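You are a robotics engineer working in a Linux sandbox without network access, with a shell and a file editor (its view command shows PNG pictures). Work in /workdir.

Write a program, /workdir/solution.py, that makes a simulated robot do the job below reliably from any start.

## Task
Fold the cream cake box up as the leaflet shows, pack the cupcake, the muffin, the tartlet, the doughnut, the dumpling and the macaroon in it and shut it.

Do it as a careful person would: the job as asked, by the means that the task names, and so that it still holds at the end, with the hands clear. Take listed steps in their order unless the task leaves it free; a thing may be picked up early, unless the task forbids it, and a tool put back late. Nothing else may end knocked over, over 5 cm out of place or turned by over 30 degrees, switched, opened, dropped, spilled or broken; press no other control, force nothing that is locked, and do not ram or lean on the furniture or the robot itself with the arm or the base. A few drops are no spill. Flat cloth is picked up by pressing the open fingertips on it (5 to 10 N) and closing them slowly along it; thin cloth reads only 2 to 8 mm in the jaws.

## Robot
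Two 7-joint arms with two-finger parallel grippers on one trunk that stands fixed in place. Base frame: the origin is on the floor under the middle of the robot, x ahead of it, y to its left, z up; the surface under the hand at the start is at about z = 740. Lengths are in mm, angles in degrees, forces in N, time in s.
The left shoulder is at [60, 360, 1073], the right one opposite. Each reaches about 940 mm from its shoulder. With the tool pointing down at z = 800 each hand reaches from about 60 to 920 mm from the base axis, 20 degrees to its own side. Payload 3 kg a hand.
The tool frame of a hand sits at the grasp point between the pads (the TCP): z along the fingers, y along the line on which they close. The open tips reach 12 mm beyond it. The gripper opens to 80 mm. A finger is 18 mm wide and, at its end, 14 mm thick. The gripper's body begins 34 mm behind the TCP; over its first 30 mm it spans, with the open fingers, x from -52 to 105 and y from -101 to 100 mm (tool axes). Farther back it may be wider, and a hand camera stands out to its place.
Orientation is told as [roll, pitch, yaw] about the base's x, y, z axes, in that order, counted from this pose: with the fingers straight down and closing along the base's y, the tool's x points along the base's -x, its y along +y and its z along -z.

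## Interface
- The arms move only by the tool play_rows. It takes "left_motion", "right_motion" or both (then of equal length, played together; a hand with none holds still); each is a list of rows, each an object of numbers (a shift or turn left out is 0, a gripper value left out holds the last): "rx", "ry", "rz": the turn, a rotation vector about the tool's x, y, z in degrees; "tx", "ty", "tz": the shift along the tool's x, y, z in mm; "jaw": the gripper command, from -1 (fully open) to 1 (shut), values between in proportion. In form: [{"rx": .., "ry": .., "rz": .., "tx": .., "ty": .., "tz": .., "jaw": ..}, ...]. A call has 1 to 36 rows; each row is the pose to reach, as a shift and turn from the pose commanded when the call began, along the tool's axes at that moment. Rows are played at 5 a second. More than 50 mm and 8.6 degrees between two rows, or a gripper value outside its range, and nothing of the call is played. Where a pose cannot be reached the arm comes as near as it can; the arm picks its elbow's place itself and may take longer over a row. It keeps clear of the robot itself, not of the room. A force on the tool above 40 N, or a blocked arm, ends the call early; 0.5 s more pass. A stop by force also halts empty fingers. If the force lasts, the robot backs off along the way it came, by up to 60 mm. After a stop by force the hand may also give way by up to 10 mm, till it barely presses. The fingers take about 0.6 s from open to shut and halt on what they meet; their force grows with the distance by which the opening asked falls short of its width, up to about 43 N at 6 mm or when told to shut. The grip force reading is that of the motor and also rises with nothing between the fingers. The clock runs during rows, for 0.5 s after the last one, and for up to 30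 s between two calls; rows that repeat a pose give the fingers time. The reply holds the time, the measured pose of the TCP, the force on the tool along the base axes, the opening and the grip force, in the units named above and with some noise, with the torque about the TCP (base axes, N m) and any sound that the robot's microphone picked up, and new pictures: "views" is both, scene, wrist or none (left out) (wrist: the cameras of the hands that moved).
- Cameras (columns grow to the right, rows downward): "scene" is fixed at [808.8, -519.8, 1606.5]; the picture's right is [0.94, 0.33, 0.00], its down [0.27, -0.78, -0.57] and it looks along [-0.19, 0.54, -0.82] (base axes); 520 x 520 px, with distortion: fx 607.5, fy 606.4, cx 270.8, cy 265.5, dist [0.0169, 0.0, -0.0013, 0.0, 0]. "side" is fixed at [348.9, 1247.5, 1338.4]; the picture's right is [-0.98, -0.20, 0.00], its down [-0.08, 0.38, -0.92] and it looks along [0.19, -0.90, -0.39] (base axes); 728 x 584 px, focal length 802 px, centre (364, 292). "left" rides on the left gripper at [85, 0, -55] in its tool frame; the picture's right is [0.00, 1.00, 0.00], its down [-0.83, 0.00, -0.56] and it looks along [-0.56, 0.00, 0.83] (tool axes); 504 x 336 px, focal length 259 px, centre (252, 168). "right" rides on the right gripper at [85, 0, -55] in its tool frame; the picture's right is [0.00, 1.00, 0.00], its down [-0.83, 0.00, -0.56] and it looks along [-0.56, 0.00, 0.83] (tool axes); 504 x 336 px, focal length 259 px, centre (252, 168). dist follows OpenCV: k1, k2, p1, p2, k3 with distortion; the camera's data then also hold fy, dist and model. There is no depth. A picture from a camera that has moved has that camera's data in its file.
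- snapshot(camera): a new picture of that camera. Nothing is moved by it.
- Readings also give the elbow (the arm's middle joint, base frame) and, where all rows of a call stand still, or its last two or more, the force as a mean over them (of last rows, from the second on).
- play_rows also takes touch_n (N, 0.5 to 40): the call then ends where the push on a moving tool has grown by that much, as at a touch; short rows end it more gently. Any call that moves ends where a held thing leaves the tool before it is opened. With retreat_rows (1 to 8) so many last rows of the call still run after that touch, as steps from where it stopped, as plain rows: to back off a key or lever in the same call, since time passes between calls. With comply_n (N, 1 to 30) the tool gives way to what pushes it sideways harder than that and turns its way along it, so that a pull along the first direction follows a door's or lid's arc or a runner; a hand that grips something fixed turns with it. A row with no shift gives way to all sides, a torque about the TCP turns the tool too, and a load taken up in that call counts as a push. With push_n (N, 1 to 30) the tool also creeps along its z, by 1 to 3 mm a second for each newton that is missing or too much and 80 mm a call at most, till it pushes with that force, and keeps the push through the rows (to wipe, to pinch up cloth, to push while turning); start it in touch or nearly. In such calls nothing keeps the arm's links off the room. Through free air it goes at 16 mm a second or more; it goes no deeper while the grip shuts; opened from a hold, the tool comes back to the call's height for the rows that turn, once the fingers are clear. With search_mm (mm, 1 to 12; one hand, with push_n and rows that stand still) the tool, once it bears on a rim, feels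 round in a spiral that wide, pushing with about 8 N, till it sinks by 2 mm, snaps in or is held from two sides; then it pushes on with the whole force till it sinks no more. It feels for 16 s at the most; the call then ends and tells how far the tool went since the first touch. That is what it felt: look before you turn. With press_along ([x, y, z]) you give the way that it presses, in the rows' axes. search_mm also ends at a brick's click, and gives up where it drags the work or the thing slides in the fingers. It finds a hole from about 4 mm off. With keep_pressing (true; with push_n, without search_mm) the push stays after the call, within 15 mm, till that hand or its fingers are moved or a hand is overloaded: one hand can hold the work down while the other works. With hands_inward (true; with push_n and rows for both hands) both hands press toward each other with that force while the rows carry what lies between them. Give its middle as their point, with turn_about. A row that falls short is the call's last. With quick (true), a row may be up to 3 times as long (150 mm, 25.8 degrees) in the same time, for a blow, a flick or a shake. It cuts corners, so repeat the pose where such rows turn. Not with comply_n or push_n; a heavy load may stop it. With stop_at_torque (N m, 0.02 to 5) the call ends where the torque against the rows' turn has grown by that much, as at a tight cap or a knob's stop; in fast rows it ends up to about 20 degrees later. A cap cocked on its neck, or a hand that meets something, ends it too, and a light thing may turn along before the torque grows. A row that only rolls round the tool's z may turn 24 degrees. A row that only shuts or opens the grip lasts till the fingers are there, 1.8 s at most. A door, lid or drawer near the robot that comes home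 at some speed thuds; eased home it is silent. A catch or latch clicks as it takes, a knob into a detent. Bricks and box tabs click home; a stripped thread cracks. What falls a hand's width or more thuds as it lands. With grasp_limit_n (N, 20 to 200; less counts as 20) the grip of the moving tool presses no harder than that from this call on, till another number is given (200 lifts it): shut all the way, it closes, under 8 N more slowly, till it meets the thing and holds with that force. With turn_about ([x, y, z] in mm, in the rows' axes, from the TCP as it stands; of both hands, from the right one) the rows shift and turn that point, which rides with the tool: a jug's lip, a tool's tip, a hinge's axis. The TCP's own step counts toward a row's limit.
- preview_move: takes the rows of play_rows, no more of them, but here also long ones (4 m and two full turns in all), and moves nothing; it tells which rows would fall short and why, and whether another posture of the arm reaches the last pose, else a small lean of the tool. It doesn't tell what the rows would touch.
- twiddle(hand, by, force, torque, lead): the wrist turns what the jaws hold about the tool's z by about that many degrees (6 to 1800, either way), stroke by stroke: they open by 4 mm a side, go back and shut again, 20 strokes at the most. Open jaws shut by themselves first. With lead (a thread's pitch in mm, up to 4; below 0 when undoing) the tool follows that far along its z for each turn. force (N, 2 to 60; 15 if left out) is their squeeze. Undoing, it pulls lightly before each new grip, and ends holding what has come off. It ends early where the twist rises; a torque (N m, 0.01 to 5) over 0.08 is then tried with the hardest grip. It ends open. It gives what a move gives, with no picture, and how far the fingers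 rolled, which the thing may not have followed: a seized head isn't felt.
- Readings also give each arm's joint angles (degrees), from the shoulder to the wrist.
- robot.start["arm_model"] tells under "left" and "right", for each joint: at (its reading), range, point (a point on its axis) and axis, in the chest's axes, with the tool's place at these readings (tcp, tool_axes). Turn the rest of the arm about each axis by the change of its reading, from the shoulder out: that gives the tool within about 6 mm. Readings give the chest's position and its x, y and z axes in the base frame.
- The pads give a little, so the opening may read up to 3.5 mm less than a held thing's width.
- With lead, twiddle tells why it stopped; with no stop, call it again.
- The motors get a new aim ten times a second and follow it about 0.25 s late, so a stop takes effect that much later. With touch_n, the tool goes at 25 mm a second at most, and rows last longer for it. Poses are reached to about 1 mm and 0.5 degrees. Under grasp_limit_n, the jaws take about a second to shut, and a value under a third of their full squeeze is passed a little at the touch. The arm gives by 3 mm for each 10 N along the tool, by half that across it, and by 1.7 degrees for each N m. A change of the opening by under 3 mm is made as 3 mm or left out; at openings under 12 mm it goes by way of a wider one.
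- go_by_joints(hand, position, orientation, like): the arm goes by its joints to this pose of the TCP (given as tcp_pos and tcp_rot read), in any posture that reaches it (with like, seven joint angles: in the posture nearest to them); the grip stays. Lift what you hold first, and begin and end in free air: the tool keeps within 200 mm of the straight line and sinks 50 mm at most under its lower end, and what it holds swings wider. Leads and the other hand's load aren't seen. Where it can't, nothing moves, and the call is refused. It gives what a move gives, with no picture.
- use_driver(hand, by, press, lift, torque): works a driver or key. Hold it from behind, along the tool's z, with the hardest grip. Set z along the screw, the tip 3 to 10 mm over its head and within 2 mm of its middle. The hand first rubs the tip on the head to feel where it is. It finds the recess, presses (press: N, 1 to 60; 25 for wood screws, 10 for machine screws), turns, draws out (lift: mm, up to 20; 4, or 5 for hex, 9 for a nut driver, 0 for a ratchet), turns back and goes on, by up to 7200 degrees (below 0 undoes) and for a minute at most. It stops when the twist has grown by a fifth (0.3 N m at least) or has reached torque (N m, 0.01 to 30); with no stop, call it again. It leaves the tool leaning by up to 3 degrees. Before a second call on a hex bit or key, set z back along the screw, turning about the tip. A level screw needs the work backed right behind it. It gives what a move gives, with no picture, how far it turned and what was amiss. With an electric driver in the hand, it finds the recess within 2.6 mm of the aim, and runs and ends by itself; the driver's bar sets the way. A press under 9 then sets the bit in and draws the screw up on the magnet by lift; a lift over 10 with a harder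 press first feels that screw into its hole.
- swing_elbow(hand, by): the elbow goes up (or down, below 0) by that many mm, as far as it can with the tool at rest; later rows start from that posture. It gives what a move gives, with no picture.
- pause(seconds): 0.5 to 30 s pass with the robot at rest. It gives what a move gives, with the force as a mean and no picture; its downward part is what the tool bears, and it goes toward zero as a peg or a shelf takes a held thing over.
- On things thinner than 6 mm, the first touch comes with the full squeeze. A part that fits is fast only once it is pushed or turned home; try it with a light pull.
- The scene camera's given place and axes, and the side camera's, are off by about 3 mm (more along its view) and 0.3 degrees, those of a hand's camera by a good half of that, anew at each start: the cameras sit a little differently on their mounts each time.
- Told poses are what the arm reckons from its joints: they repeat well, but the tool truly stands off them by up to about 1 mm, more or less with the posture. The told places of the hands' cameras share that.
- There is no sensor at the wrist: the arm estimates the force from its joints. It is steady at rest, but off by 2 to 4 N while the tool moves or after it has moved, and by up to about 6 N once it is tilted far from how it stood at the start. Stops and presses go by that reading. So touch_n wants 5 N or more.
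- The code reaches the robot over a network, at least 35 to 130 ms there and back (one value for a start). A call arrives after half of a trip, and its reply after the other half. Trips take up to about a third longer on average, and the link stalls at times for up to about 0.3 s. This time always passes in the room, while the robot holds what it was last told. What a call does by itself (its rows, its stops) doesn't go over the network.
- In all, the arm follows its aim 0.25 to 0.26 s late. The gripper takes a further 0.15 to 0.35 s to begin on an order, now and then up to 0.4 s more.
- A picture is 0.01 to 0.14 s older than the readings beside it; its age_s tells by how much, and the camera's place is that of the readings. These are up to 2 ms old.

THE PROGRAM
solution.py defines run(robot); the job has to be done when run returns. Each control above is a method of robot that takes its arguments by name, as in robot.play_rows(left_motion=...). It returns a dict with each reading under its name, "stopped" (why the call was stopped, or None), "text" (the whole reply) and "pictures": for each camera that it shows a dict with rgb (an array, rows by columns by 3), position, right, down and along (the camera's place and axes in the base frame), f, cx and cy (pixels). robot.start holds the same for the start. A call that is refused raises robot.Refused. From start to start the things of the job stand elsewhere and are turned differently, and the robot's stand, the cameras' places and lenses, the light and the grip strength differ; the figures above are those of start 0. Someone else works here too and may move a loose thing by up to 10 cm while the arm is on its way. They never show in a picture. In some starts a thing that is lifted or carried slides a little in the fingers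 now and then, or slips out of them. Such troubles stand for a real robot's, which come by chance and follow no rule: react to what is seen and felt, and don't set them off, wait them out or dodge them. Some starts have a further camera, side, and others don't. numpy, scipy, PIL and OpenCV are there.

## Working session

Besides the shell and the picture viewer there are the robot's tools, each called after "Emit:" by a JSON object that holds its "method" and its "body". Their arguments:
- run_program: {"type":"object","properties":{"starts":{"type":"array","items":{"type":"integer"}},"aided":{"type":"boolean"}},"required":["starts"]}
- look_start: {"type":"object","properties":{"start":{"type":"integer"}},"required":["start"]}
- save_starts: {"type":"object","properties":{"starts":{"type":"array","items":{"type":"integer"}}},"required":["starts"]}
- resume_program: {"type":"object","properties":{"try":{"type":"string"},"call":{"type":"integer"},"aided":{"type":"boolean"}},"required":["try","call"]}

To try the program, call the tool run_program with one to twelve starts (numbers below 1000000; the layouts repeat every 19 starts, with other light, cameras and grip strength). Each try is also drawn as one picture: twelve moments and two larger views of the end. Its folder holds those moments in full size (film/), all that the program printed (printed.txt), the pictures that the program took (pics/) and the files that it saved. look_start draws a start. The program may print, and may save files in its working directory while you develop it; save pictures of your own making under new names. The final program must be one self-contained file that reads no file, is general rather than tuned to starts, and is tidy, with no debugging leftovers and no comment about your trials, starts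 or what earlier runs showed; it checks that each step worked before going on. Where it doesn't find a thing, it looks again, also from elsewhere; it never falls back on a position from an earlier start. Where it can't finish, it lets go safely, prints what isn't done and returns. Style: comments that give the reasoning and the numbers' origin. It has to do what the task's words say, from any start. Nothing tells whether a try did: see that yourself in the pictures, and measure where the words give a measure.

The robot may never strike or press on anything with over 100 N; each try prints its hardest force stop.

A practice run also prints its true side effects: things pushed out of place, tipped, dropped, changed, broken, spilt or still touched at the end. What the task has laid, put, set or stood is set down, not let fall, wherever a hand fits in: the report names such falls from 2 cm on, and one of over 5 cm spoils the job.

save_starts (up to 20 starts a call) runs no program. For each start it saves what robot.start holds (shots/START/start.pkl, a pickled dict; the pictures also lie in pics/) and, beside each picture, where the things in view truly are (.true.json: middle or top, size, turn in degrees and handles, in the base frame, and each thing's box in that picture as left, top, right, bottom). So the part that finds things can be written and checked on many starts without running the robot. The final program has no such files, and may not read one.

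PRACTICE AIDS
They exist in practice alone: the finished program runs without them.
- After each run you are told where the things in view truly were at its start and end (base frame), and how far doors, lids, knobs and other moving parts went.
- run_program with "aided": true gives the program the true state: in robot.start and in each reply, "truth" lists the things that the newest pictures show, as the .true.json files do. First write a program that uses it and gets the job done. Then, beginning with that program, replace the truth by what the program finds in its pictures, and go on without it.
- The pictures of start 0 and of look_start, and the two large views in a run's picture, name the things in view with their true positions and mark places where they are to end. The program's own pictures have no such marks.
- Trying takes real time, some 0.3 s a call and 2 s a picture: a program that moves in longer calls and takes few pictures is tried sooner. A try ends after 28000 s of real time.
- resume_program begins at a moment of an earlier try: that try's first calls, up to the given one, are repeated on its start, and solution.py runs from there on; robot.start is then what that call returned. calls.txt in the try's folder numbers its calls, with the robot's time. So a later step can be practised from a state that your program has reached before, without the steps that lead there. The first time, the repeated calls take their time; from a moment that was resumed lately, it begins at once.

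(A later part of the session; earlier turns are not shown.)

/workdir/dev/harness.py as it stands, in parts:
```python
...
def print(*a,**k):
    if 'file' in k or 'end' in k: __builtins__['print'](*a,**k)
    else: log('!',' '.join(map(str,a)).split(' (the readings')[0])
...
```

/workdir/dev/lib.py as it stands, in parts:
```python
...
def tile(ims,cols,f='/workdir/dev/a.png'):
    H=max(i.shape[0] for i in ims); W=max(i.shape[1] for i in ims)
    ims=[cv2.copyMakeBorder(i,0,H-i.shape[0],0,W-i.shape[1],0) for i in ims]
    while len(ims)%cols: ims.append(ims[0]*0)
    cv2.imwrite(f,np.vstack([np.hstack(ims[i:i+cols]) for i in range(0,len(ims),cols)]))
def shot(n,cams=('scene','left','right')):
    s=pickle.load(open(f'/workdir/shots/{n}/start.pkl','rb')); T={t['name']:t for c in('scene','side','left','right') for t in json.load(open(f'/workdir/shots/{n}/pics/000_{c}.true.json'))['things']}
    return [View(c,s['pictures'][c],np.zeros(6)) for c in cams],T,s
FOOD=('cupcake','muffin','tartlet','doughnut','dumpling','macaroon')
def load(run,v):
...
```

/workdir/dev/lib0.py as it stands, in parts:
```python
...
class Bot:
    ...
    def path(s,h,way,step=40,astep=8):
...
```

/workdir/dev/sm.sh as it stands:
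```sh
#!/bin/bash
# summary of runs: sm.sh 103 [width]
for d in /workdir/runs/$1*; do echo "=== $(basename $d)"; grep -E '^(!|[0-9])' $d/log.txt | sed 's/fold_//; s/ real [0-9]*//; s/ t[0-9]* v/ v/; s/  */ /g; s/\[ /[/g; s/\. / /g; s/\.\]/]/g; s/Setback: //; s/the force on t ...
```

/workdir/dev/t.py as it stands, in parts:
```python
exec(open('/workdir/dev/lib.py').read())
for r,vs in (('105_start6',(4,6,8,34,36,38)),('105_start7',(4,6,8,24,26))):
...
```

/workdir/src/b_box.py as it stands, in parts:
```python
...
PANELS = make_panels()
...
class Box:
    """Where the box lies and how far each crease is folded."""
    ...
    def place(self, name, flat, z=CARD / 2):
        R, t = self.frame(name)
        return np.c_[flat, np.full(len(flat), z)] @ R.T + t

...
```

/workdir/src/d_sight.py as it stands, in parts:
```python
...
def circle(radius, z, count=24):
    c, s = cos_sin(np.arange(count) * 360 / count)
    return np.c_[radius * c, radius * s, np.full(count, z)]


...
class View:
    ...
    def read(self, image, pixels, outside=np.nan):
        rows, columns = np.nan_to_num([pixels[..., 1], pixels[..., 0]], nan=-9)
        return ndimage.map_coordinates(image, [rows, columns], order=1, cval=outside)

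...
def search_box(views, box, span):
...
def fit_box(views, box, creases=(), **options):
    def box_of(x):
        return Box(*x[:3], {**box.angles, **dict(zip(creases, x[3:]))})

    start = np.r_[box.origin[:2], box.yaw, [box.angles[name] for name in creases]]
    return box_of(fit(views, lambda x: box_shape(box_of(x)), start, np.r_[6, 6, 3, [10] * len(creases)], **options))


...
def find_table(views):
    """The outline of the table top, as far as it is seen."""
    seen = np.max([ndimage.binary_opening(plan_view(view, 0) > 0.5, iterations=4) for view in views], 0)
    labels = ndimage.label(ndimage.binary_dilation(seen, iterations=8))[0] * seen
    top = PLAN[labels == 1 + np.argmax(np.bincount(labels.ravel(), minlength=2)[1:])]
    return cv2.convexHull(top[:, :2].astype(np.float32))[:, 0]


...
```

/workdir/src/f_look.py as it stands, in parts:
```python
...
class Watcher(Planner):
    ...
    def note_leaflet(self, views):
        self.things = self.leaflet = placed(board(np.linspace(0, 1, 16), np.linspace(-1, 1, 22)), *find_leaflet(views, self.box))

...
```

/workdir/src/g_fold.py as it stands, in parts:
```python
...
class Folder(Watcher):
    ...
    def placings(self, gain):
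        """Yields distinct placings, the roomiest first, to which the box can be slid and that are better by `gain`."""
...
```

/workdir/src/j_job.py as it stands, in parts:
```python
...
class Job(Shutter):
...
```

```bash
cd /workdir && ls runs | tail -20; nproc
```

```text
095_start4
096_start4
097_start4
098_start4
099_start4
100_start4
101_start4
102_start4
103_start0
103_start1
103_start2
103_start3
104_start0
105_start0
105_start3
105_start5
105_start6
105_start7
105_start8
106_start6
2
```

```bash
cd /workdir && cat dev/harness.py; dev/sm.sh 105 120
```

```text
# ---- dev harness
import pickle, time
np.set_printoptions(suppress=True, linewidth=200, precision=1)
KEEP=('mounts','table','leaflet','loose','boxed','things','guesses','clicks')
FOOD=('cupcake','muffin','tartlet','doughnut','dumpling','macaroon')
SHORT=lambda k:''.join(w[0] for w in k.split()).upper() if ' ' in k else k
def log(*a):
    with open('log.txt','a') as f: print(*a,file=f)
def print(*a,**k):
    if 'file' in k or 'end' in k: __builtins__['print'](*a,**k)
    else: log('!',' '.join(map(str,a)).split(' (the readings')[0])
class Dev(Job):
    def __init__(s,robot):
        if 'arm_model' not in robot.start: robot.start['arm_model']=STATE['arm_model']
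        super().__init__(robot); s.marks=[]; s.t0=time.time(); s.T={}; s.nl=0; s.shown=[]
        if STATE:
            s.aim={h:Pose(*p) for h,p in STATE['aim'].items()}; s.box=Box(*STATE['box']); s.__dict__.update(STATE['keep'])
            h=STATE['holder']; s.holder=h and Option(h[0],[Pose(*h[1])],0,h[2])
    def state(s,name=''):
        h=s.holder
        return pickle.loads(pickle.dumps(dict(name=name,t=s.reply['time_s'],aim={k:tuple(v) for k,v in s.aim.items()},box=s.box and (*s.box.origin[:2],s.box.yaw,s.box.angles),keep={k:getattr(s,k) for k in KEEP},holder=h and (h.hand,tuple(h.poses[0]),h.how),arm_model=s.robot.start['arm_model'],reply={k:v for k,v in s.reply.items() if k not in('pictures','truth')})))
    def mark(s,name):
        s.marks.append(s.state(name)); pickle.dump(s.marks,open('marks.pkl','wb'))
    def views(s,*names):
        out=[]; s.T={}
        for n in names:
            r=s.robot.snapshot(camera=n); t=r.get('truth') or []; t=t if isinstance(t,list) else t['things']
            s.T.update({x['name'].replace('cream cake box ',''):x for x in t}); out.append(View(n,r['pictures'][n],s.mounts[n]))
        s.nl+=1; pickle.dump(dict(pics={v.name:v.picture for v in out},T=s.T,state=s.state()),open(f'v{s.nl:03}.pkl','wb'))
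        return out
    def errors(s):
        T=s.T; o=''
        if 'cream cake box' in T:
            b=T['cream cake box']; e=np.r_[-s.box.local(np.r_[b['centre'][:2],740])[:2],s.box.yaw-b['yaw']]
            if abs(e).max()>2.8 or b['tilt']: o+=f" POSE ERR {e} tilt {b['tilt']}"
        bad={SHORT(k):(round(s.box.angles[k]),t['now']) for k,t in T.items() if 'now' in t and abs(t['now']-s.box.angles[k])>(4 if 'ear' not in k and k not in FRONT[1:] else 9)}
        P=s.loose+s.boxed; pe=[(f,round(min([np.linalg.norm(p-T[f]['centre'][:2]) for p in P]+[999]))) for f in FOOD if f in T]
        pe=[x for x in pe if x[1]>15]
        return o+(f' ANG ERR {bad}' if bad else '')+(f' FOOD ERR {pe}' if pe else '')
    def confirm(s,*h):
        b=s.box; v=super().confirm(*h); log(' confirm v%d'%s.nl,b.local(s.box.origin)[:2],round(s.box.yaw-b.yaw,1),s.errors()); return v
    def survey(s):
        super().survey(); print('survey',s.box.origin[:2],round(s.box.yaw,1),len(s.loose),s.errors()); s.mark('survey')
    def attempt(s,stroke,*a):
        b=s.box; tag=stroke.__name__+' '+' '.join(SHORT(x) for x in a if isinstance(x,str)); log('==',len(s.marks),tag)
        super().attempt(stroke,*a)
        ch=' '.join(f'{SHORT(k)}={v:.0f}' for k,v in s.box.angles.items() if abs(v-b.angles[k])>2.5); mv=np.r_[b.local(s.box.origin)[:2],s.box.yaw-b.yaw]
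        line=f"{len(s.marks)} {tag} t{s.reply['time_s']:.0f} v{s.nl}: {ch}"+(f' moved {mv.round()}' if abs(mv).max()>3 else '')+(f' food {len(s.loose)}+{len(s.boxed)}' if len(s.loose)!=6 else '')+s.errors()
        log(line,'real',round(time.time()-s.t0)); s.mark(tag)
    def play(s,rows,step=45,**k):
        try: super().play(rows,step,**k)
        finally:
            for h in rows:
                p=s.pose(h); F=s.force(h)
                if s.box and (np.linalg.norm(F)>4.5 or p.p[2]<790): log(' ',h[0],s.reply['time_s'],s.box.local(p.p),'e',(p.p-rows[h][-1].p)@s.box.axes,'F',F@s.box.axes,'w',p.w,s.reply[h+'_grip_force'],'| oF',s.force(OTHER[h])@s.box.axes)
    def take(s,reply,moved=()):
        ex=[l for l in reply['text'].split('\n') if l and not l.startswith(('time_s','left_','right_','chest','stops so','left joints','right joints'))]
        if ex: log('  TXT',str(ex)[:400])
        super().take(reply,moved)
    def rehearse(s,legs):
        rb=s.robot; txt=[]
        class W:
            Refused=rb.Refused
            def preview_move(_,**k):
                try: r=rb.preview_move(**k)
                except rb.Refused as e: txt.append(str(e)); raise
                txt.append(str(len(next(iter(k.values()))))+' rows '+r['text'].replace('\n',' ').replace('the arm would meet','').replace('would fall short','')); return r
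        s.robot=W()
        try: ok=super().rehearse(legs)
        finally: s.robot=rb
        d=lambda h,p:(h[0],s.box.local(p.p).round().astype(int).tolist(),round(s.arms[h].yaw(p)-s.box.yaw),round(np.degrees(np.arcsin(p.R[2,0]))))
        if not ok: log('  (rehearsal failed)',[d(h,w[-1]) for h,w in legs[-2:]],txt[0][:260])
        return ok
    def set_up(s,*a):
        t=time.process_time(); c=super().set_up(*a)
        d=lambda o:(o.hand,round(s.arms[o.hand].yaw(o.poses[0])-s.box.yaw),round(np.degrees(np.arcsin(o.poses[0].R[2,0]))))
        log('  PAIR',d(c),s.box.local(c.poses[0].p).round(),'hold',d(s.holder),s.holder.how,round(time.process_time()-t,1),'s cpu')
        return c
    def grip_lightly(s,h,p):
        super().grip_lightly(h,p); T=s.T; f=min([f for f in FOOD if f in T],key=lambda f:np.linalg.norm(p.p[:2]-T[f]['centre'][:2]),default=None)
        log('  GRIP',f,h,f and ((p.p-T[f]['centre'])@p.R)[:2],round(np.degrees(np.arcsin(p.R[2,0]))),s.aim[h].w,s.pose(h).w,s.reply[h+'_grip_force'])
    def reckon_anew(s,h):
        a=s.aim[h]; super().reckon_anew(h)
        if a is not s.aim[h]: log('  RECKON',h,s.aim[h].p-a.p,round(57*abs(s.aim[h].R-a.R).max(),1))
    def see(s,*cams,tag=''):
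        T={}
        for n in cams:
            t=s.robot.snapshot(camera=n).get('truth') or []; T.update({SHORT(x['name'].replace('cream cake box ','')):round(x['now']) for x in t if 'now' in x})
        old=s.__dict__.setdefault('seen',{}); h=cams[0]; p=s.pose(h)
        print(tag,s.box.local(p.p).round()[1 if abs(s.box.local(p.p)[0])<25 else 0:],'F',(s.force(h)@s.box.axes).round(),'w',p.w,' '.join(f'{k}={v}' for k,v in T.items() if old.get(k,0)!=v)); old.update(T)
=== 105_start0
! survey [571.8 116.5] 1.0 6 |1 slide v4: moved [-14 36 -1]|2 side RS v6: RS=15|3 side RS v8: RS=33|4 side LS v10: LS=13|5 side LS v12: LS=30|6 side RS v14: RS=83 RFE=-6 RBE=-6|7 side LS v16: LS=85 LFE=-12 LBE=-12|8 ear LFE v18: LS=81 LFE=75|9 ear RFE v20: RS=80 RFE=74|10 ear LBE v22: LBE=78|11 ear RBE v24: RBE=78|12 front v26: FW=7 WT=-6 IW=-4 moved [-2 -3 -0] ANG ERR {WT: (-6, 5.9), FW: (7, 0.2)}|13 front v28: FW=17 WT=1 IW=5 ANG ERR {WT: (1, 16.1), FW: (17, 11.0)}|! the inner wall sticks|14 front v30: FW=48 WT=51 moved [-1 14 -0]|15 front v32: FW=90 WT=85 IW=95 LS=89 LFE=90 RS=89 RFE=90|16 on_lid LLW v34: BW=8|17 on_lid LLW v36: BW=3 LLW=38|18 on_lid LLW v38: LLW=89|19 on_lid RLW v40: RLW=37|20 on_lid RLW v42: RLW=90|21 on_lid LF v44: lid=-2 LF=48|22 raise_lid v46: BW=40 lid=-31 moved [-1 10 0]|23 raise_lid v48: lid=3|24 pack_one v53: food 5+1|25 pack_one v58: food 4+2|26 pack_one v63: food 3+3|27 pack_one v68: food 2+4|28 pack_one v73: food 1+5|29 pack_one v78: food 0+6|30 raise_lid v80: BW=44 lid=15 food 0+6|31 shut_lid v82: BW=85 lid=90 LF=91 moved [0 -3 0] food 0+6 ANG ERR {LF: (91, 84.1), LBE: (78, 89.3)}|32 shut_lid v84: lid=93 LF=88 food 0+6 ANG ERR {LBE: (78, 89.3)}
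=== 105_start3
! survey [699.2 170.1] -16.3 6 |1 slide v4: moved [-51 -0 2]|2 side RS v6: RS=31|3 side LS v8: LS=18|4 side RS v10: RS=83 RFE=-5 RBE=-5|5 side LS v12: LS=85 LFE=-9 LBE=-9|6 ear LFE v14: LS=81 LFE=72|7 ear RFE v16: RS=80 RFE=72|8 ear LBE v18: LBE=76|9 ear RBE v20: RBE=76|10 front v22: FW=5 WT=-4 ANG ERR {WT: (-4, 5.4), FW: (5, 0.3)}|11 front v24: FW=19 WT=-2 ANG ERR {WT: (-2, 10.4), FW: (19, 13.7)}|12 front v26: FW=90 WT=85 IW=95 LS=89 LFE=90 RS=89 RFE=90|13 slide v28: moved [3 -73 4]|14 on_lid LLW v30: BW=8|15 on_lid LLW v32: BW=3 LLW=43|16 on_lid LLW v34: BW=5 LLW=85|17 on_lid RLW v36: BW=3 RLW=42|18 on_lid RLW v38: RLW=82 moved [-3 -4 2]|19 on_lid RLW v40: RLW=91|20 on_lid LF v42: LF=50|21 raise_lid v44: BW=30 lid=-38 moved [-5 -57 -2] ANG ERR {LF: (50, 55.8)}|22 raise_lid v46: BW=35 lid=2 ANG ERR {LF: (50, 55.8)}|23 pack_one v51: food 5+1 ANG ERR {LF: (50, 55.8)}|24 pack_one v56: food 4+2 ANG ERR {LF: (50, 55.8)}|25 pack_one v61: food 3+3 ANG ERR {LF: (50, 55.8)}|26 pack_one v66: food 2+4 ANG ERR {LF: (50, 55.8)}|27 pack_one v71: food 1+5 ANG ERR {LF: (50, 55.8)}|! the pastry has been moved|28 pack_one v74: food 1+5 ANG ERR {LF: (50, 55.8)}|29 pack_one v79: food 0+6 ANG ERR {LF: (50, 55.8)}|30 raise_lid v81: BW=40 lid=11 food 0+6 ANG ERR {LF: (50, 55.8), lid: (11, 6.5)}|31 raise_lid v83: food 0+6 ANG ERR {LF: (50, 55.8), lid: (12, 6.9)}|32 raise_lid v85: food 0+6 ANG ERR {LF: (50, 55.8), lid: (13, 7.4)}|33 raise_lid v87: food 0+6 ANG ERR {LF: (50, 55.8), lid: (14, 7.4)}|34 raise_lid v89: food 0+6 ANG ERR {LF: (50, 55.8), lid: (14, 7.8)}|35 raise_lid v91: food 0+6 ANG ERR {LF: (50, 55.8), lid: (14, 7.8)}|36 raise_lid v93: food 0+6 ANG ERR {LF: (50, 55.8), lid: (14, 7.7)}|! UNFINISHED the lid does not rise
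=== 105_start5
! survey [464.8 131 ] -8.1 6 |1 slide v4: moved [-9 72 4]|2 side RS v6: RS=13|3 side RS v8: RS=28|4 side LS v10: LS=14|5 side LS v12: LS=32|6 side RS v14: RS=83 RFE=-4 RBE=-5|7 side LS v16: LS=86 LFE=-15 LBE=-14|8 ear LFE v18: LS=82 LFE=74|9 ear RFE v20: RS=79 RFE=70|10 ear LBE v22: LBE=78|11 ear RBE v24: RBE=76|12 front v26: FW=4 WT=-5 IW=-3 ANG ERR {FW: (4, 0.1)}|13 front v28: FW=21 ANG ERR {WT: (-4, 13.1), FW: (21, 11.2)} FOOD ERR [(cupcake, 112)]|! a pastry has been moved|14 front v30: ANG ERR {WT: (-4, 13.1), FW: (21, 11.2)} FOOD ERR [(cupcake, 116)]|! a pastry has been moved|15 front v32: ANG ERR {WT: (-4, 13.1), FW: (21, 11.2)} FOOD ERR [(cupcake, 116)]|! a pastry has been moved|16 front v34: ANG ERR {WT: (-4, 13.1), FW: (21, 11.2)} FOOD ERR [(cupcake, 116)]|! a pastry has been moved|17 front v36: ANG ERR {WT: (-4, 13.1), FW: (21, 11.2)} FOOD ERR [(cupcake, 116)]|! a pastry has been moved|18 front v38: ANG ERR {WT: (-4, 13.1), FW: (21, 11.2)} FOOD ERR [(cupcake, 116)]|! UNFINISHED the front wall does not stay folded
=== 105_start6
! survey [500.3 269.9] -21.8 6 |1 slide v4: moved [-21 -15 5]|2 slide v6: moved [0 -8 1]|3 slide v8: moved [-2 13 3]|! stopped in row 2 (left hand): 105 N|4 side RS v10: moved [-9 2 -1]|5 side RS v12: RS=14|6 side RS v14: RS=32|7 side LS v16: LS=18|8 side RS v18: RS=83 RFE=-6 RBE=-8|9 side LS v20: LS=83|10 ear LFE v22: LS=79 LFE=72|11 ear RFE v24: RS=78 RFE=70|! a pastry has been moved|12 ear LBE v26: |13 ear LBE v28: LBE=76|14 ear RBE v30: RBE=76|! the hands found no room at the front wall|15 front v32: |! the hands found no room at the front wall|16 front v34: moved [-12 -18 2]|! the hands found no room at the front wall|17 front v36: moved [13 20 5]|! the hands found no room at the front wall|18 front v38: moved [24 2 5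]|19 front v40: FW=4 WT=-4 ANG ERR {FW: (4, 0.1)}|20 front v42: FW=16 WT=5 IW=3 ANG ERR {WT: (5, 17.3), FW: (16, 10.9)}|! the inner wall sticks|21 front v44: FW=48 WT=54 moved [0 19 0]|! UNFINISHED the front wall does not stay folded
=== 105_start7
! survey [522.1 244.2] 43.2 6 |1 slide v4: moved [12 45 -14]|2 slide v6: moved [-11 20 -7]|3 slide v8: moved [1 15 -5]|4 side RS v10: RS=17|5 side RS v12: RS=32|6 side LS v14: LS=13|7 side LS v16: LS=32|8 side RS v18: RS=84 RFE=-10 RBE=-10|9 side LS v20: LS=83 LFE=-7 LBE=-8|10 ear LFE v22: LS=78 LFE=74|! the hands found no room at the right front ear|11 ear RFE v24: moved [-24 13 -5]|! the hands found no room at the right front ear|12 ear RFE v26: moved [-8 6 -3]|13 ear RFE v28: RS=80 RFE=72|! Looking again: the hands bar each other|! Looking again: the hands bar each other|! Looking again: the hands bar each other|! UNFINISHED the work cannot be seen
=== 105_start8
! survey [661.4 131.9] -2.6 6 |1 slide v4: moved [-62 51 -3]|2 side RS v6: RS=13|3 side RS v8: RS=30|4 side LS v10: LS=21|5 side RS v12: RS=84 RFE=-7 RBE=-8|6 side LS v14: LS=85 LFE=-8 LBE=-9|7 ear LFE v16: LS=80 LFE=72|8 ear RFE v18: RS=80 RFE=70|9 ear LBE v20: LBE=78|10 ear RBE v22: RBE=76|11 front v24: FW=4 WT=-3|12 front v26: FW=19 WT=0 ANG ERR {WT: (0, 12.7), FW: (19, 12.9)}|13 front v28: FW=90 WT=85 IW=95 LS=89 LFE=90 RS=89 RFE=90|14 slide v30: moved [-11 -53 3]|15 on_lid LLW v32: BW=8|16 on_lid LLW v34: BW=4 LLW=40|17 on_lid LLW v36: LLW=88|18 on_lid RLW v38: BW=10|! Looking again: a pose was out of reach|19 on_lid RLW v40: BW=4 RLW=38|20 on_lid RLW v42: RLW=89|21 on_lid LF v44: LF=49 POSE ERR [-1.3 -2.8 -0.1] tilt 0|22 raise_lid v46: BW=35 lid=3|23 pack_one v51: food 5+1|24 pack_one v56: food 4+2|25 pack_one v61: food 3+3|26 pack_one v66: food 2+4|27 pack_one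 v71: food 1+5|28 pack_one v76: food 0+6|29 raise_lid v78: BW=44 lid=24 food 0+6|30 shut_lid v80: BW=85 lid=90 LF=90 moved [0 -6 -0] food 0+6 ANG ERR {LF: (90, 84.2), LBE: (78, 89.3)}|31 shut_lid v82: food 0+6 ANG ERR {LF: (90, 84.1), LBE: (78, 89.3)}|32 shut_lid v84: food 0+6 ANG ERR {LF: (89, 84.1), LBE: (78, 89.3)}|33 shut_lid v86: food 0+6 ANG ERR {LF: (90, 84.1), LBE: (78, 89.3)}|! UNFINISHED the lid does not stay shut
```

```bash
cd /workdir; python3 - <<'E'
import pickle,numpy as np
np.set_printoptions(suppress=True,linewidth=200,precision=0)
for s in (0,7,6):
    M=pickle.load(open(f'runs/105_start{s}/marks.pkl','rb'))
    print(s)
    for i,m in enumerate(M):
        if s==0 and i%2: continue
        r=m['reply']; print(i,m['name'][:16].ljust(16),np.array(r['left_joint angles']).round().astype(int),np.array(r['right_joint angles']).round().astype(int))
E
sed -n '/^== 13 /,$p' runs/105_start7/log.txt | cut -c1-330 | head -24
```

```text
0
0 survey           [ 26   2 -24 132   1  46 -89] [ 19  12  10 118  -3  50 -60]
2 fold_side RS     [ 60  -2 -62 135  -2  46 -90] [ 21  13  12 117  -4  50 -55]
4 fold_side LS     [ 88 -36 -87 132 -44  58 -62] [  3  15  31 117 -10  51 -52]
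6 fold_side RS     [ 90 -48 -86 131 -54  66 -55] [  1  15  32 116 -10  51 -51]
8 fold_ear LFE     [ 91 -56 -84 130 -60  73 -52] [-22  23  58 116 -24  54 -42]
10 fold_ear LBE     [ 91 -56 -84 130 -60  73 -52] [-24  24  60 116 -26  54 -40]
12 fold_front       [ 91 -55 -84 131 -59  72 -52] [-24  24  60 116 -26  54 -40]
14 fold_front       [ 91 -56 -84 131 -60  73 -51] [-24  23  60 117 -25  54 -42]
16 fold_on_lid LLW  [ 90 -59 -84 130 -62  75 -52] [-20  23  57 115 -24  54 -41]
18 fold_on_lid LLW  [ 90 -58 -84 130 -61  74 -52] [-22  24  58 115 -25  54 -40]
20 fold_on_lid RLW  [ 89 -50 -85 131 -56  68 -55] [-22  24  58 115 -25  54 -40]
22 raise_lid        [ 88 -46 -85 132 -52  65 -57] [-24  25  61 116 -27  55 -39]
24 pack_one         [ 84 -48 -76 128 -49  74 -59] [-29  23  69 111 -24  63 -40]
26 pack_one         [ 84 -47 -76 128 -48  74 -59] [-27  20  66 111 -21  62 -42]
28 pack_one         [ 83 -45 -76 128 -47  72 -60] [-16  15  54 111 -14  61 -46]
30 raise_lid        [ 83 -45 -76 128 -46  72 -60] [-17  15  54 111 -14  61 -47]
32 shut_lid         [ 80 -38 -76 129 -40  68 -64] [  3  10  32 112  -6  60 -53]
7
0 survey           [ 17  -9 -31 143  -7  45 -98] [ 35  14   7 116  -2  51 -47]
1 slide            [ -11  -10  -12  146   -3   44 -111] [ 38  18  12 110  -4  52 -38]
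2 slide            [  -8  -11  -16  146   -4   44 -110] [ 41  17   9 110  -3  52 -39]
3 slide            [ -23  -10   -2  145    0   44 -115] [ 40  19  11 108  -4  54 -37]
4 fold_side RS     [ -12  -10  -12  145   -3   45 -112] [ 35  19  16 108  -6  53 -37]
5 fold_side RS     [  -1  -10  -23  145   -6   45 -109] [ 34  19  16 108  -6  53 -37]
6 fold_side LS     [   1  -11  -25  145   -6   44 -109] [ 32  19  18 109  -8  53 -36]
7 fold_side LS     [   6  -11  -30  145   -8   45 -108] [ 29  19  22 109  -9  54 -35]
8 fold_side RS     [   1  -11  -25  145   -6   45 -109] [ 30  19  21 109  -9  53 -35]
9 fold_side LS     [   0  -11  -24  146   -6   45 -109] [ 32  19  18 109  -7  53 -36]
10 fold_ear LFE     [   3  -11  -27  145   -7   44 -108] [ 16  22  36 109 -15  54 -31]
11 fold_ear RFE     [   0  -16  -26  150  -10   45 -108] [ 16  19  38 113 -14  52 -29]
12 fold_ear RFE     [  -4  -16  -23  150   -9   44 -110] [ 16  19  39 113 -15  53 -28]
13 fold_ear RFE     [   1  -16  -29  149  -11   45 -109] [ 15  21  40 111 -16  54 -27]
6
0 survey           [  17   -6  -34  140   -5   46 -103] [ 33  19  11 109  -5  53 -44]
1 slide            [ 27 -19 -47 148 -19  46 -95] [ 34  13  13 117  -4  51 -40]
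2 slide            [ 28 -17 -47 147 -16  46 -96] [ 33  14  13 116  -4  51 -41]
3 slide            [ 28 -16 -48 146 -16  46 -98] [ 34  15  14 114  -5  52 -40]
4 fold_side RS     [ 26 -14 -46 146 -14  45 -99] [ 14  18  33 114 -12  52 -36]
5 fold_side RS     [ 25 -15 -44 146 -14  46 -98] [ -1  22  51 114 -22  54 -29]
6 fold_side RS     [ 23 -15 -43 146 -14  46 -99] [-17  36  71 112 -40  61 -18]
7 fold_side LS     [ 25 -16 -45 146 -15  46 -98] [-18  39  73 112 -42  63 -16]
8 fold_side RS     [ 35 -19 -55 146 -21  47 -93] [-18  38  73 112 -42  62 -17]
9 fold_side LS     [ 37 -20 -57 146 -23  48 -92] [-17  38  73 112 -42  62 -17]
10 fold_ear LFE     [ 35 -19 -54 146 -21  48 -93] [-18  39  74 112 -43  63 -16]
11 fold_ear RFE     [ 35 -19 -55 146 -22  47 -93] [-18  39  74 112 -43  63 -16]
12 fold_ear LBE     [  -2  -12  -17  147   -5   45 -105] [-18  39  74 112 -43  63 -16]
13 fold_ear LBE     [  16  -14  -36  147  -11   45 -101] [-18  38  74 113 -42  62 -16]
14 fold_ear RBE     [   0  -13  -20  148   -6   45 -104] [-19  39  74 113 -43  62 -16]
15 fold_front       [   3  -14  -23  149   -8   45 -104] [-19  37  74 114 -41  62 -16]
16 fold_front       [   3  -18  -21  153   -9   45 -100] [-26  34  79 121 -40  59 -16]
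17 fold_front       [   4  -13  -24  148   -8   45 -104] [-18  37  73 113 -41  61 -17]
18 fold_front       [   7   -8  -26  143   -5   45 -104] [-15  38  69 109 -40  63 -20]
19 fold_front       [  10  -10  -29  144   -7   45 -103] [-16  38  70 110 -40  62 -19]
20 fold_front       [  17  -12  -36  145  -10   45 -101] [-16  37  70 111 -40  62 -19]
21 fold_front       [ 23 -13 -42 145 -12  46 -99] [-17  37  71 112 -40  61 -19]
== 13 fold_ear RFE
  l 520.1 [-44.8  60.   26.7] e [ 0.2  0.  -0.1] F [ 0.8 -0.1 -0.7] w 0.0 18.5 | oF [-2.7  0.1  2.6]
  l 526.7 [-45.1  59.7  15.4] e [ 2.2 -0.6  7.4] F [-0.9  2.9 23.3] w 0.0 18.5 | oF [-2.8 -0.4  2.2]
  l 527.5 [-45.1  59.7  15.3] e [ 2.6 -0.7  8.3] F [-1.6  2.6 25.7] w 0.0 18.5 | oF [-2.7 -0.5  2. ]
 confirm v27 [0. 0.] 0.0 
  PAIR ('right', -1, 8) [ 136. -108.   74.] hold ('left', -60, 0) (-45, 60) 3.0 s cpu
  r 529.9 [ 135.1 -107.6   23.5] e [-0.5  0.6  1.1] F [-2.3 -0.6  1.8] w 0.0 19.1 | oF [-1.8  2.3 26.7]
  r 535.8 [ 59.8 -66.4  32.8] e [-0.  -0.5 -0.1] F [-1.6 -0.7  2. ] w 0.0 18.9 | oF [-1.8  2.2 26.8]
  r 541.7 [  76.7 -112.    31.6] e [-0.4 -0.1 -0. ] F [-1.6 -0.7  2.3] w 0.0 18.5 | oF [-1.7  3.  26.6]
  l 543.2 [-44.9  59.8  22.8] e [ 0.1  0.3 -0.5] F [-0.6  0.8  0.2] w 0.0 18.6 | oF [-1.4 -1.3  2.1]
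  r 551.4 [ -35.9 -197.   233.8] e [ 0.6  0.1 -1.2] F [-4.   0.3  2.3] w 80.0 0.1 | oF [-0.5 -0.3  0.1]
13 fold_ear RFE t552 v28: RS=80 RFE=72 real 644
== 14 fold_ear LBE
  (rehearsal failed) [('r', [0, -100, 29], 90, -17), ('l', [-140, 106, 74], -60, -6)] 5 rows left hand : row 5 (row 5:  the robot's body; short by 20.0 mm and 0.0 degrees; another posture of the arm reaches the last pose)
  (rehearsal failed) [('l', [-140, 106, 74], -60, -6), ('r', [0, -100, 29], 90, -17)] 5 rows left hand : row 3, 4, 5 (row 3:  the robot's body; short by 20.0 mm and 0.0 degrees; another posture of the arm reaches the last pose)
  r 574.0 [   0.  -100.4   28.2] e [ 0.  -0.3 -0.6] F [-1.4 -0.9  2.1] w 0.0 19.2 | oF [ 0.   1.3 -1.5]
  r 582.1 [  0.1 -99.9  16.8] e [1.7 2.  6.7] F [ 0.3 -0.  14.7] w 0.0 18.9 | oF [ 0.9 -0.1  0.3]
  r 583.3 [  0.  -99.9  16.7] e [ 2.9  3.3 12.3] F [ 1.   1.3 24.5] w 0.0 18.5 | oF [1.1 0.3 0.3]
 confirm v29 [0. 0.] 0.0 
  PAIR ('left', -60, -6) [-140.  106.   74.] hold ('right', 90, -17) (0, -105) 14.7 s cpu
  l 585.8 [-140.3  105.9   22.4] e [-0.3 -0.5 -0.4] F [-0.6  0.8  0.3] w 0.0 18.6 | oF [ 1.2  1.6 24.3]
  l 591.4 [-61.6  56.1  30.6] e [ 0.5  0.1 -0.3] F [-0.8  1.1  1. ] w 0.0 19.2 | oF [ 0.5  2.3 24.7]
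  l 597.3 [-71.7 102.7  30.8] e [-0.1 -0.   0. ] F [-2.  -0.8  0.6] w 0.0 18.8 | oF [ 1.6  0.6 24.6]
  r 599.2 [  -0.2 -100.    24.4] e [-0.2  0.  -0.3] F [-1.9  0.2  1.9] w 0.0 18.7 | oF [-1.   0.5  0.6]
```

```bash
cd /workdir && sed -n '/^== 14 /,$p' runs/105_start7/log.txt | tail -n +13 | cut -c1-330 | head -5; tail -3 runs/105_start7/calls.txt | cut -c1-200; cat dev/dry.py; python3 - <<'E'
import pickle,numpy as np
d=pickle.load(open('runs/105_start7/v029.pkl','rb')); r=d['state']['reply']; print(r['left_joint angles'],r['left_elbow'],r['left_tcp_pos'],d['state']['box'][:3])
E
```

```text
  (rehearsal failed) [('l', [32, 227, 235], -99, 0), ('r', [-36, -197, 235], 81, 0)] 4 rows left hand : row 2, 3, 4 (row 2: joint 5, 6 at its end (1 is at the shoulder); short by 139.0 mm and 25.0 degrees; another posture of the arm reaches the last pose)
  (rehearsal failed) [('r', [-36, -197, 235], 81, 0), ('l', [32, 227, 235], -99, 0)] 4 rows left hand : row 4 (row 4: joint 5, 6 at its end (1 is at the shoulder); short by 139.0 mm and 25.0 degrees; another posture of the arm reaches the last pose)
  (rehearsal failed) [('l', [32, 227, 235], -99, 0), ('r', [-36, -197, 235], 81, 0)] 5 rows left hand : row 2, 3, 4, 5 (row 2: joint 5, 6 at its end (1 is at the shoulder); short by 131.0 mm and 39.0 degrees; another posture of the arm reaches the last pose)
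  (rehearsal failed) [('r', [-36, -197, 235], 81, 0), ('l', [32, 227, 235], -99, 0)] 5 rows left hand : row 2, 3, 4, 5 (row 2: joint 5, 6 at its end (1 is at the shoulder); short by 131.0 mm and 39.0 degrees; another posture of the arm reaches the last pose)
  (rehearsal failed) [('l', [32, 227, 235], -99, 0), ('r', [-36, -197, 235], 81, 0)] 7 rows left hand : row 5, 6, 7 (row 5: joint 5, 6 at its end (1 is at the shoulder); short by 139.0 mm and 25.0 degrees; another posture of the arm reaches the last pose)
350 616.4 s preview_move
351 616.6 s preview_move
352 616.8 s preview_move
# dry run of planning on saved starts: strokes are taken to succeed
import sys,os
G={}; exec(open('/workdir/solution.py').read(),G); globals().update({k:v for k,v in G.items() if not k.startswith('__')})
class Fake:
    Refused=KeyError
    def __init__(s,n):
        s.start=pickle.load(open(f'/workdir/shots/{n}/start.pkl','rb')); s.r=dict(s.start); s.r['text']=''; s.r['stopped']=None
    def preview_move(s,**k): return s.r
    def pause(s,**k): s.r['time_s']+=k['seconds']; return s.r
    def play_rows(s,**k):
        for h in HANDS:
            if h+'_motion' not in k: continue
            p=np.array(s.r[h+'_tcp_pos']); R=Rotation.from_euler('xyz',s.r[h+'_tcp_rot'],degrees=True).as_matrix()@DOWNWARD; P0,S0=p,R
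            for w in k[h+'_motion']:
                P=p+R@[w['tx'],w['ty'],w['tz']]; S=R@Rotation.from_rotvec([w['rx'],w['ry'],w['rz']],degrees=True).as_matrix()
                assert np.linalg.norm(P-P0)<50 and np.degrees(Rotation.from_matrix(S0.T@S).magnitude())<8.6,(P-P0,np.degrees(Rotation.from_matrix(S0.T@S).magnitude()))
                P0,S0=P,S; s.r[h+'_grip_width']=40*(1-w['jaw'])
            s.r[h+'_wrist_force']=[0,0,25]; s.r[h+'_grip_force']=2; s.r[h+'_tcp_pos']=P; s.r[h+'_tcp_rot']=Rotation.from_matrix(S@DOWNWARD).as_euler('xyz',degrees=True); n=len(k[h+'_motion'])
        s.r['time_s']=round(s.r['time_s']+0.6+n/5,1)
        return s.r
class Dry(Dev):
    def survey(s):
        V=[View(n,s.robot.start['pictures'][n],s.mounts[n]) for n in CAMERAS]
        s.box=fit_box(V,search_box(V,Box(570,150,0),(200,200,56)),mounts=True); s.note_leaflet(V); s.table=find_table(V); s.note_pastries(V); s.look_round(300); s.look_out(); s.after={}
    def views(s,*n): return [None]*len(n)
    def centre_on(s,h,pose):
        s.src=pose.p[:2]; s.avoid([p for p in s.loose+s.boxed if np.linalg.norm(p-pose.p[:2])>CUP]); return pose
    def go_for_pastry(s):
        h,a,b=super().go_for_pastry(); s.dst=b.p; print(' ',h[0],round(np.degrees(np.arcsin(a.R[2,0]))),round(s.arms[h].yaw(b)-s.box.yaw),s.box.local(b.p)[:2].round(),end=''); return h,a,b
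    def pack_one(s):
        super().pack_one(); s.loose=[p for p in s.loose if np.linalg.norm(p-s.src)>5]; (s.boxed if s.dst[2]>762 else s.loose).append(s.dst[:2]); s.avoid(s.loose+s.boxed)
    def shut_lid(s): super().shut_lid(); print(' shut',s.box.origin[:2],round(s.box.yaw),end='')
    def mark(s,n): s.marks.append(0)
    def confirm(s,*h): return [None]*2
    def lean_in(s,*a): pass
    def check_way(s,*a): pass
    def look(s): s.box=s.box.bent(s.after); s.after={}; s.look_out()
    def slide(s,p): super().slide(p); s.box=Box(*p,s.box.angles); print(' ->',p.round(),end='')
    def set_up(s,st,moving,*a):
        c=super().set_up(st,moving,*a); s.after={k:max(3,.63*(v-7.4)) for k,v in moving.items()}
        if moving.get('front wall')==90: s.after={**moving,'left side':89,'right side':89,'left front ear':90,'right front ear':90}
        if moving.get('back wall') in (0,8): s.after.update({'back wall':8,'lid':0})
        if moving.get('back wall',0)>80: s.after={'back wall':52,'lid':20} if moving['lid']>20 else {'back wall':45,'lid':5}
        return c
    def attempt(s,stroke,*a):
        b=s.box; Job.attempt(s,stroke,*a)
        log('==',stroke.__name__,a)
if os.path.exists('/workdir/dev/dry2.py'): exec(open('/workdir/dev/dry2.py').read())
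import builtins; print=G['print']=builtins.print
G['Dev']=Dry; G['empty_handed']=lambda *a:False; G['find_boxed']=lambda *a:[]
os.chdir('/tmp'); open('log.txt','w')
for n in sys.argv[1:]:
    print('=====',n,end=''); r=Fake(int(n)); t=time.time(); G['run'](r); print(' t',r.r['time_s'],'cpu',round(time.time()-t),flush=True)
[-38.8, 0.3, 22.2, 166.0, -163.2, 1.4, 95.5] [140.0, 385.0, 1389.1] [284.6, 401.9, 813.1] (np.float64(439.83795498600745), np.float64(319.3881770054942), np.float64(9.07350639651387))
```

```bash
cd /workdir && cat > dev/plans.py <<'E'
exec(open('/workdir/dev/lib.py').read())
import os
ims=[]
cache=pickle.load(open('/tmp/plans.pkl','rb')) if os.path.exists('/tmp/plans.pkl') else {}
for n in range(19):
    V,T,st=shot(n)
    class R:
        Refused=KeyError; start=st
    s=Job(R())
    if n not in cache:
        s.box=fit_box(V,search_box(V,Box(570,150,0),(200,200,56)),mounts=True); s.note_leaflet(V); s.table=find_table(V)
        cache[n]=((*s.box.origin[:2],s.box.yaw),s.leaflet,s.table,[np.array(T[f]['centre'][:2]) for f in FOOD if f in T])
    b,s.leaflet,s.table,s.loose=cache[n]; s.box=Box(*b)
    im=np.full((230,330,3),255,np.uint8); P=lambda p:np.round(np.c_[(780-p[:,1])/4,(1080-p[:,0])/4]).astype(np.int32)
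    cv2.polylines(im,[P(s.table)],True,(0,150,0))
    for q in P(s.leaflet): cv2.circle(im,tuple(map(int,q)),1,(150,150,150),-1)
    for q in P(np.array(s.loose)): cv2.circle(im,tuple(map(int,q)),6,(0,100,255),-1)
    def dr(c):
        for nm,pn in PANELS.items(): cv2.polylines(im,[P(s.box.place(nm,pn.outline))],True,c)
    dr((255,180,180)); o=f'{n} {np.round(b)}'
    for _ in range(3):
        p=next(s.placings(1.5),None)
        if p is None: break
        s.box=Box(*p); o+=f' -> {p.round()}'
    dr((0,0,200)); print(o); cv2.putText(im,str(n),(5,20),0,.7,(0,0,0)); ims.append(im)
pickle.dump(cache,open('/tmp/plans.pkl','wb')); tile(ims,5)
E
python3 dev/plans.py
```

```text
0 [572. 116.   1.] -> [552. 156.   1.]
1 [554. 114.  -9.] -> [534. 134.  -1.]
2 [512.  99.   3.] -> [512. 179.  -5.]
3 [701. 171. -16.] -> [641. 191.  -8.]
4 [584. 150.  -0.] -> [544. 170.  -0.]
5 [465. 132.  -8.] -> [465. 192.  -0.]
6 [501. 269. -22.] -> [481. 269.   2.]
7 [522. 244.  43.] -> [462. 304.  -5.]
8 [661. 132.  -3.] -> [581. 192.  -3.]
9 [585. 302.  24.] -> [545. 302.   0.]
10 [635.  63. -12.]
11 [644. 217.  -1.]
12 [447. 203.  10.] -> [447. 243.   2.]
13 [542. 265.  20.] -> [562. 285.  -4.]
14 [569. 171.   3.] -> [529. 231.  -5.]
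15 [578. 132.  -4.] -> [518. 172.  -4.]
16 [599. 218. -15.]
17 [512. 197. -23.] -> [492. 237.   1.]
18 [467. 208. -11.] -> [487. 228.  -3.]
```

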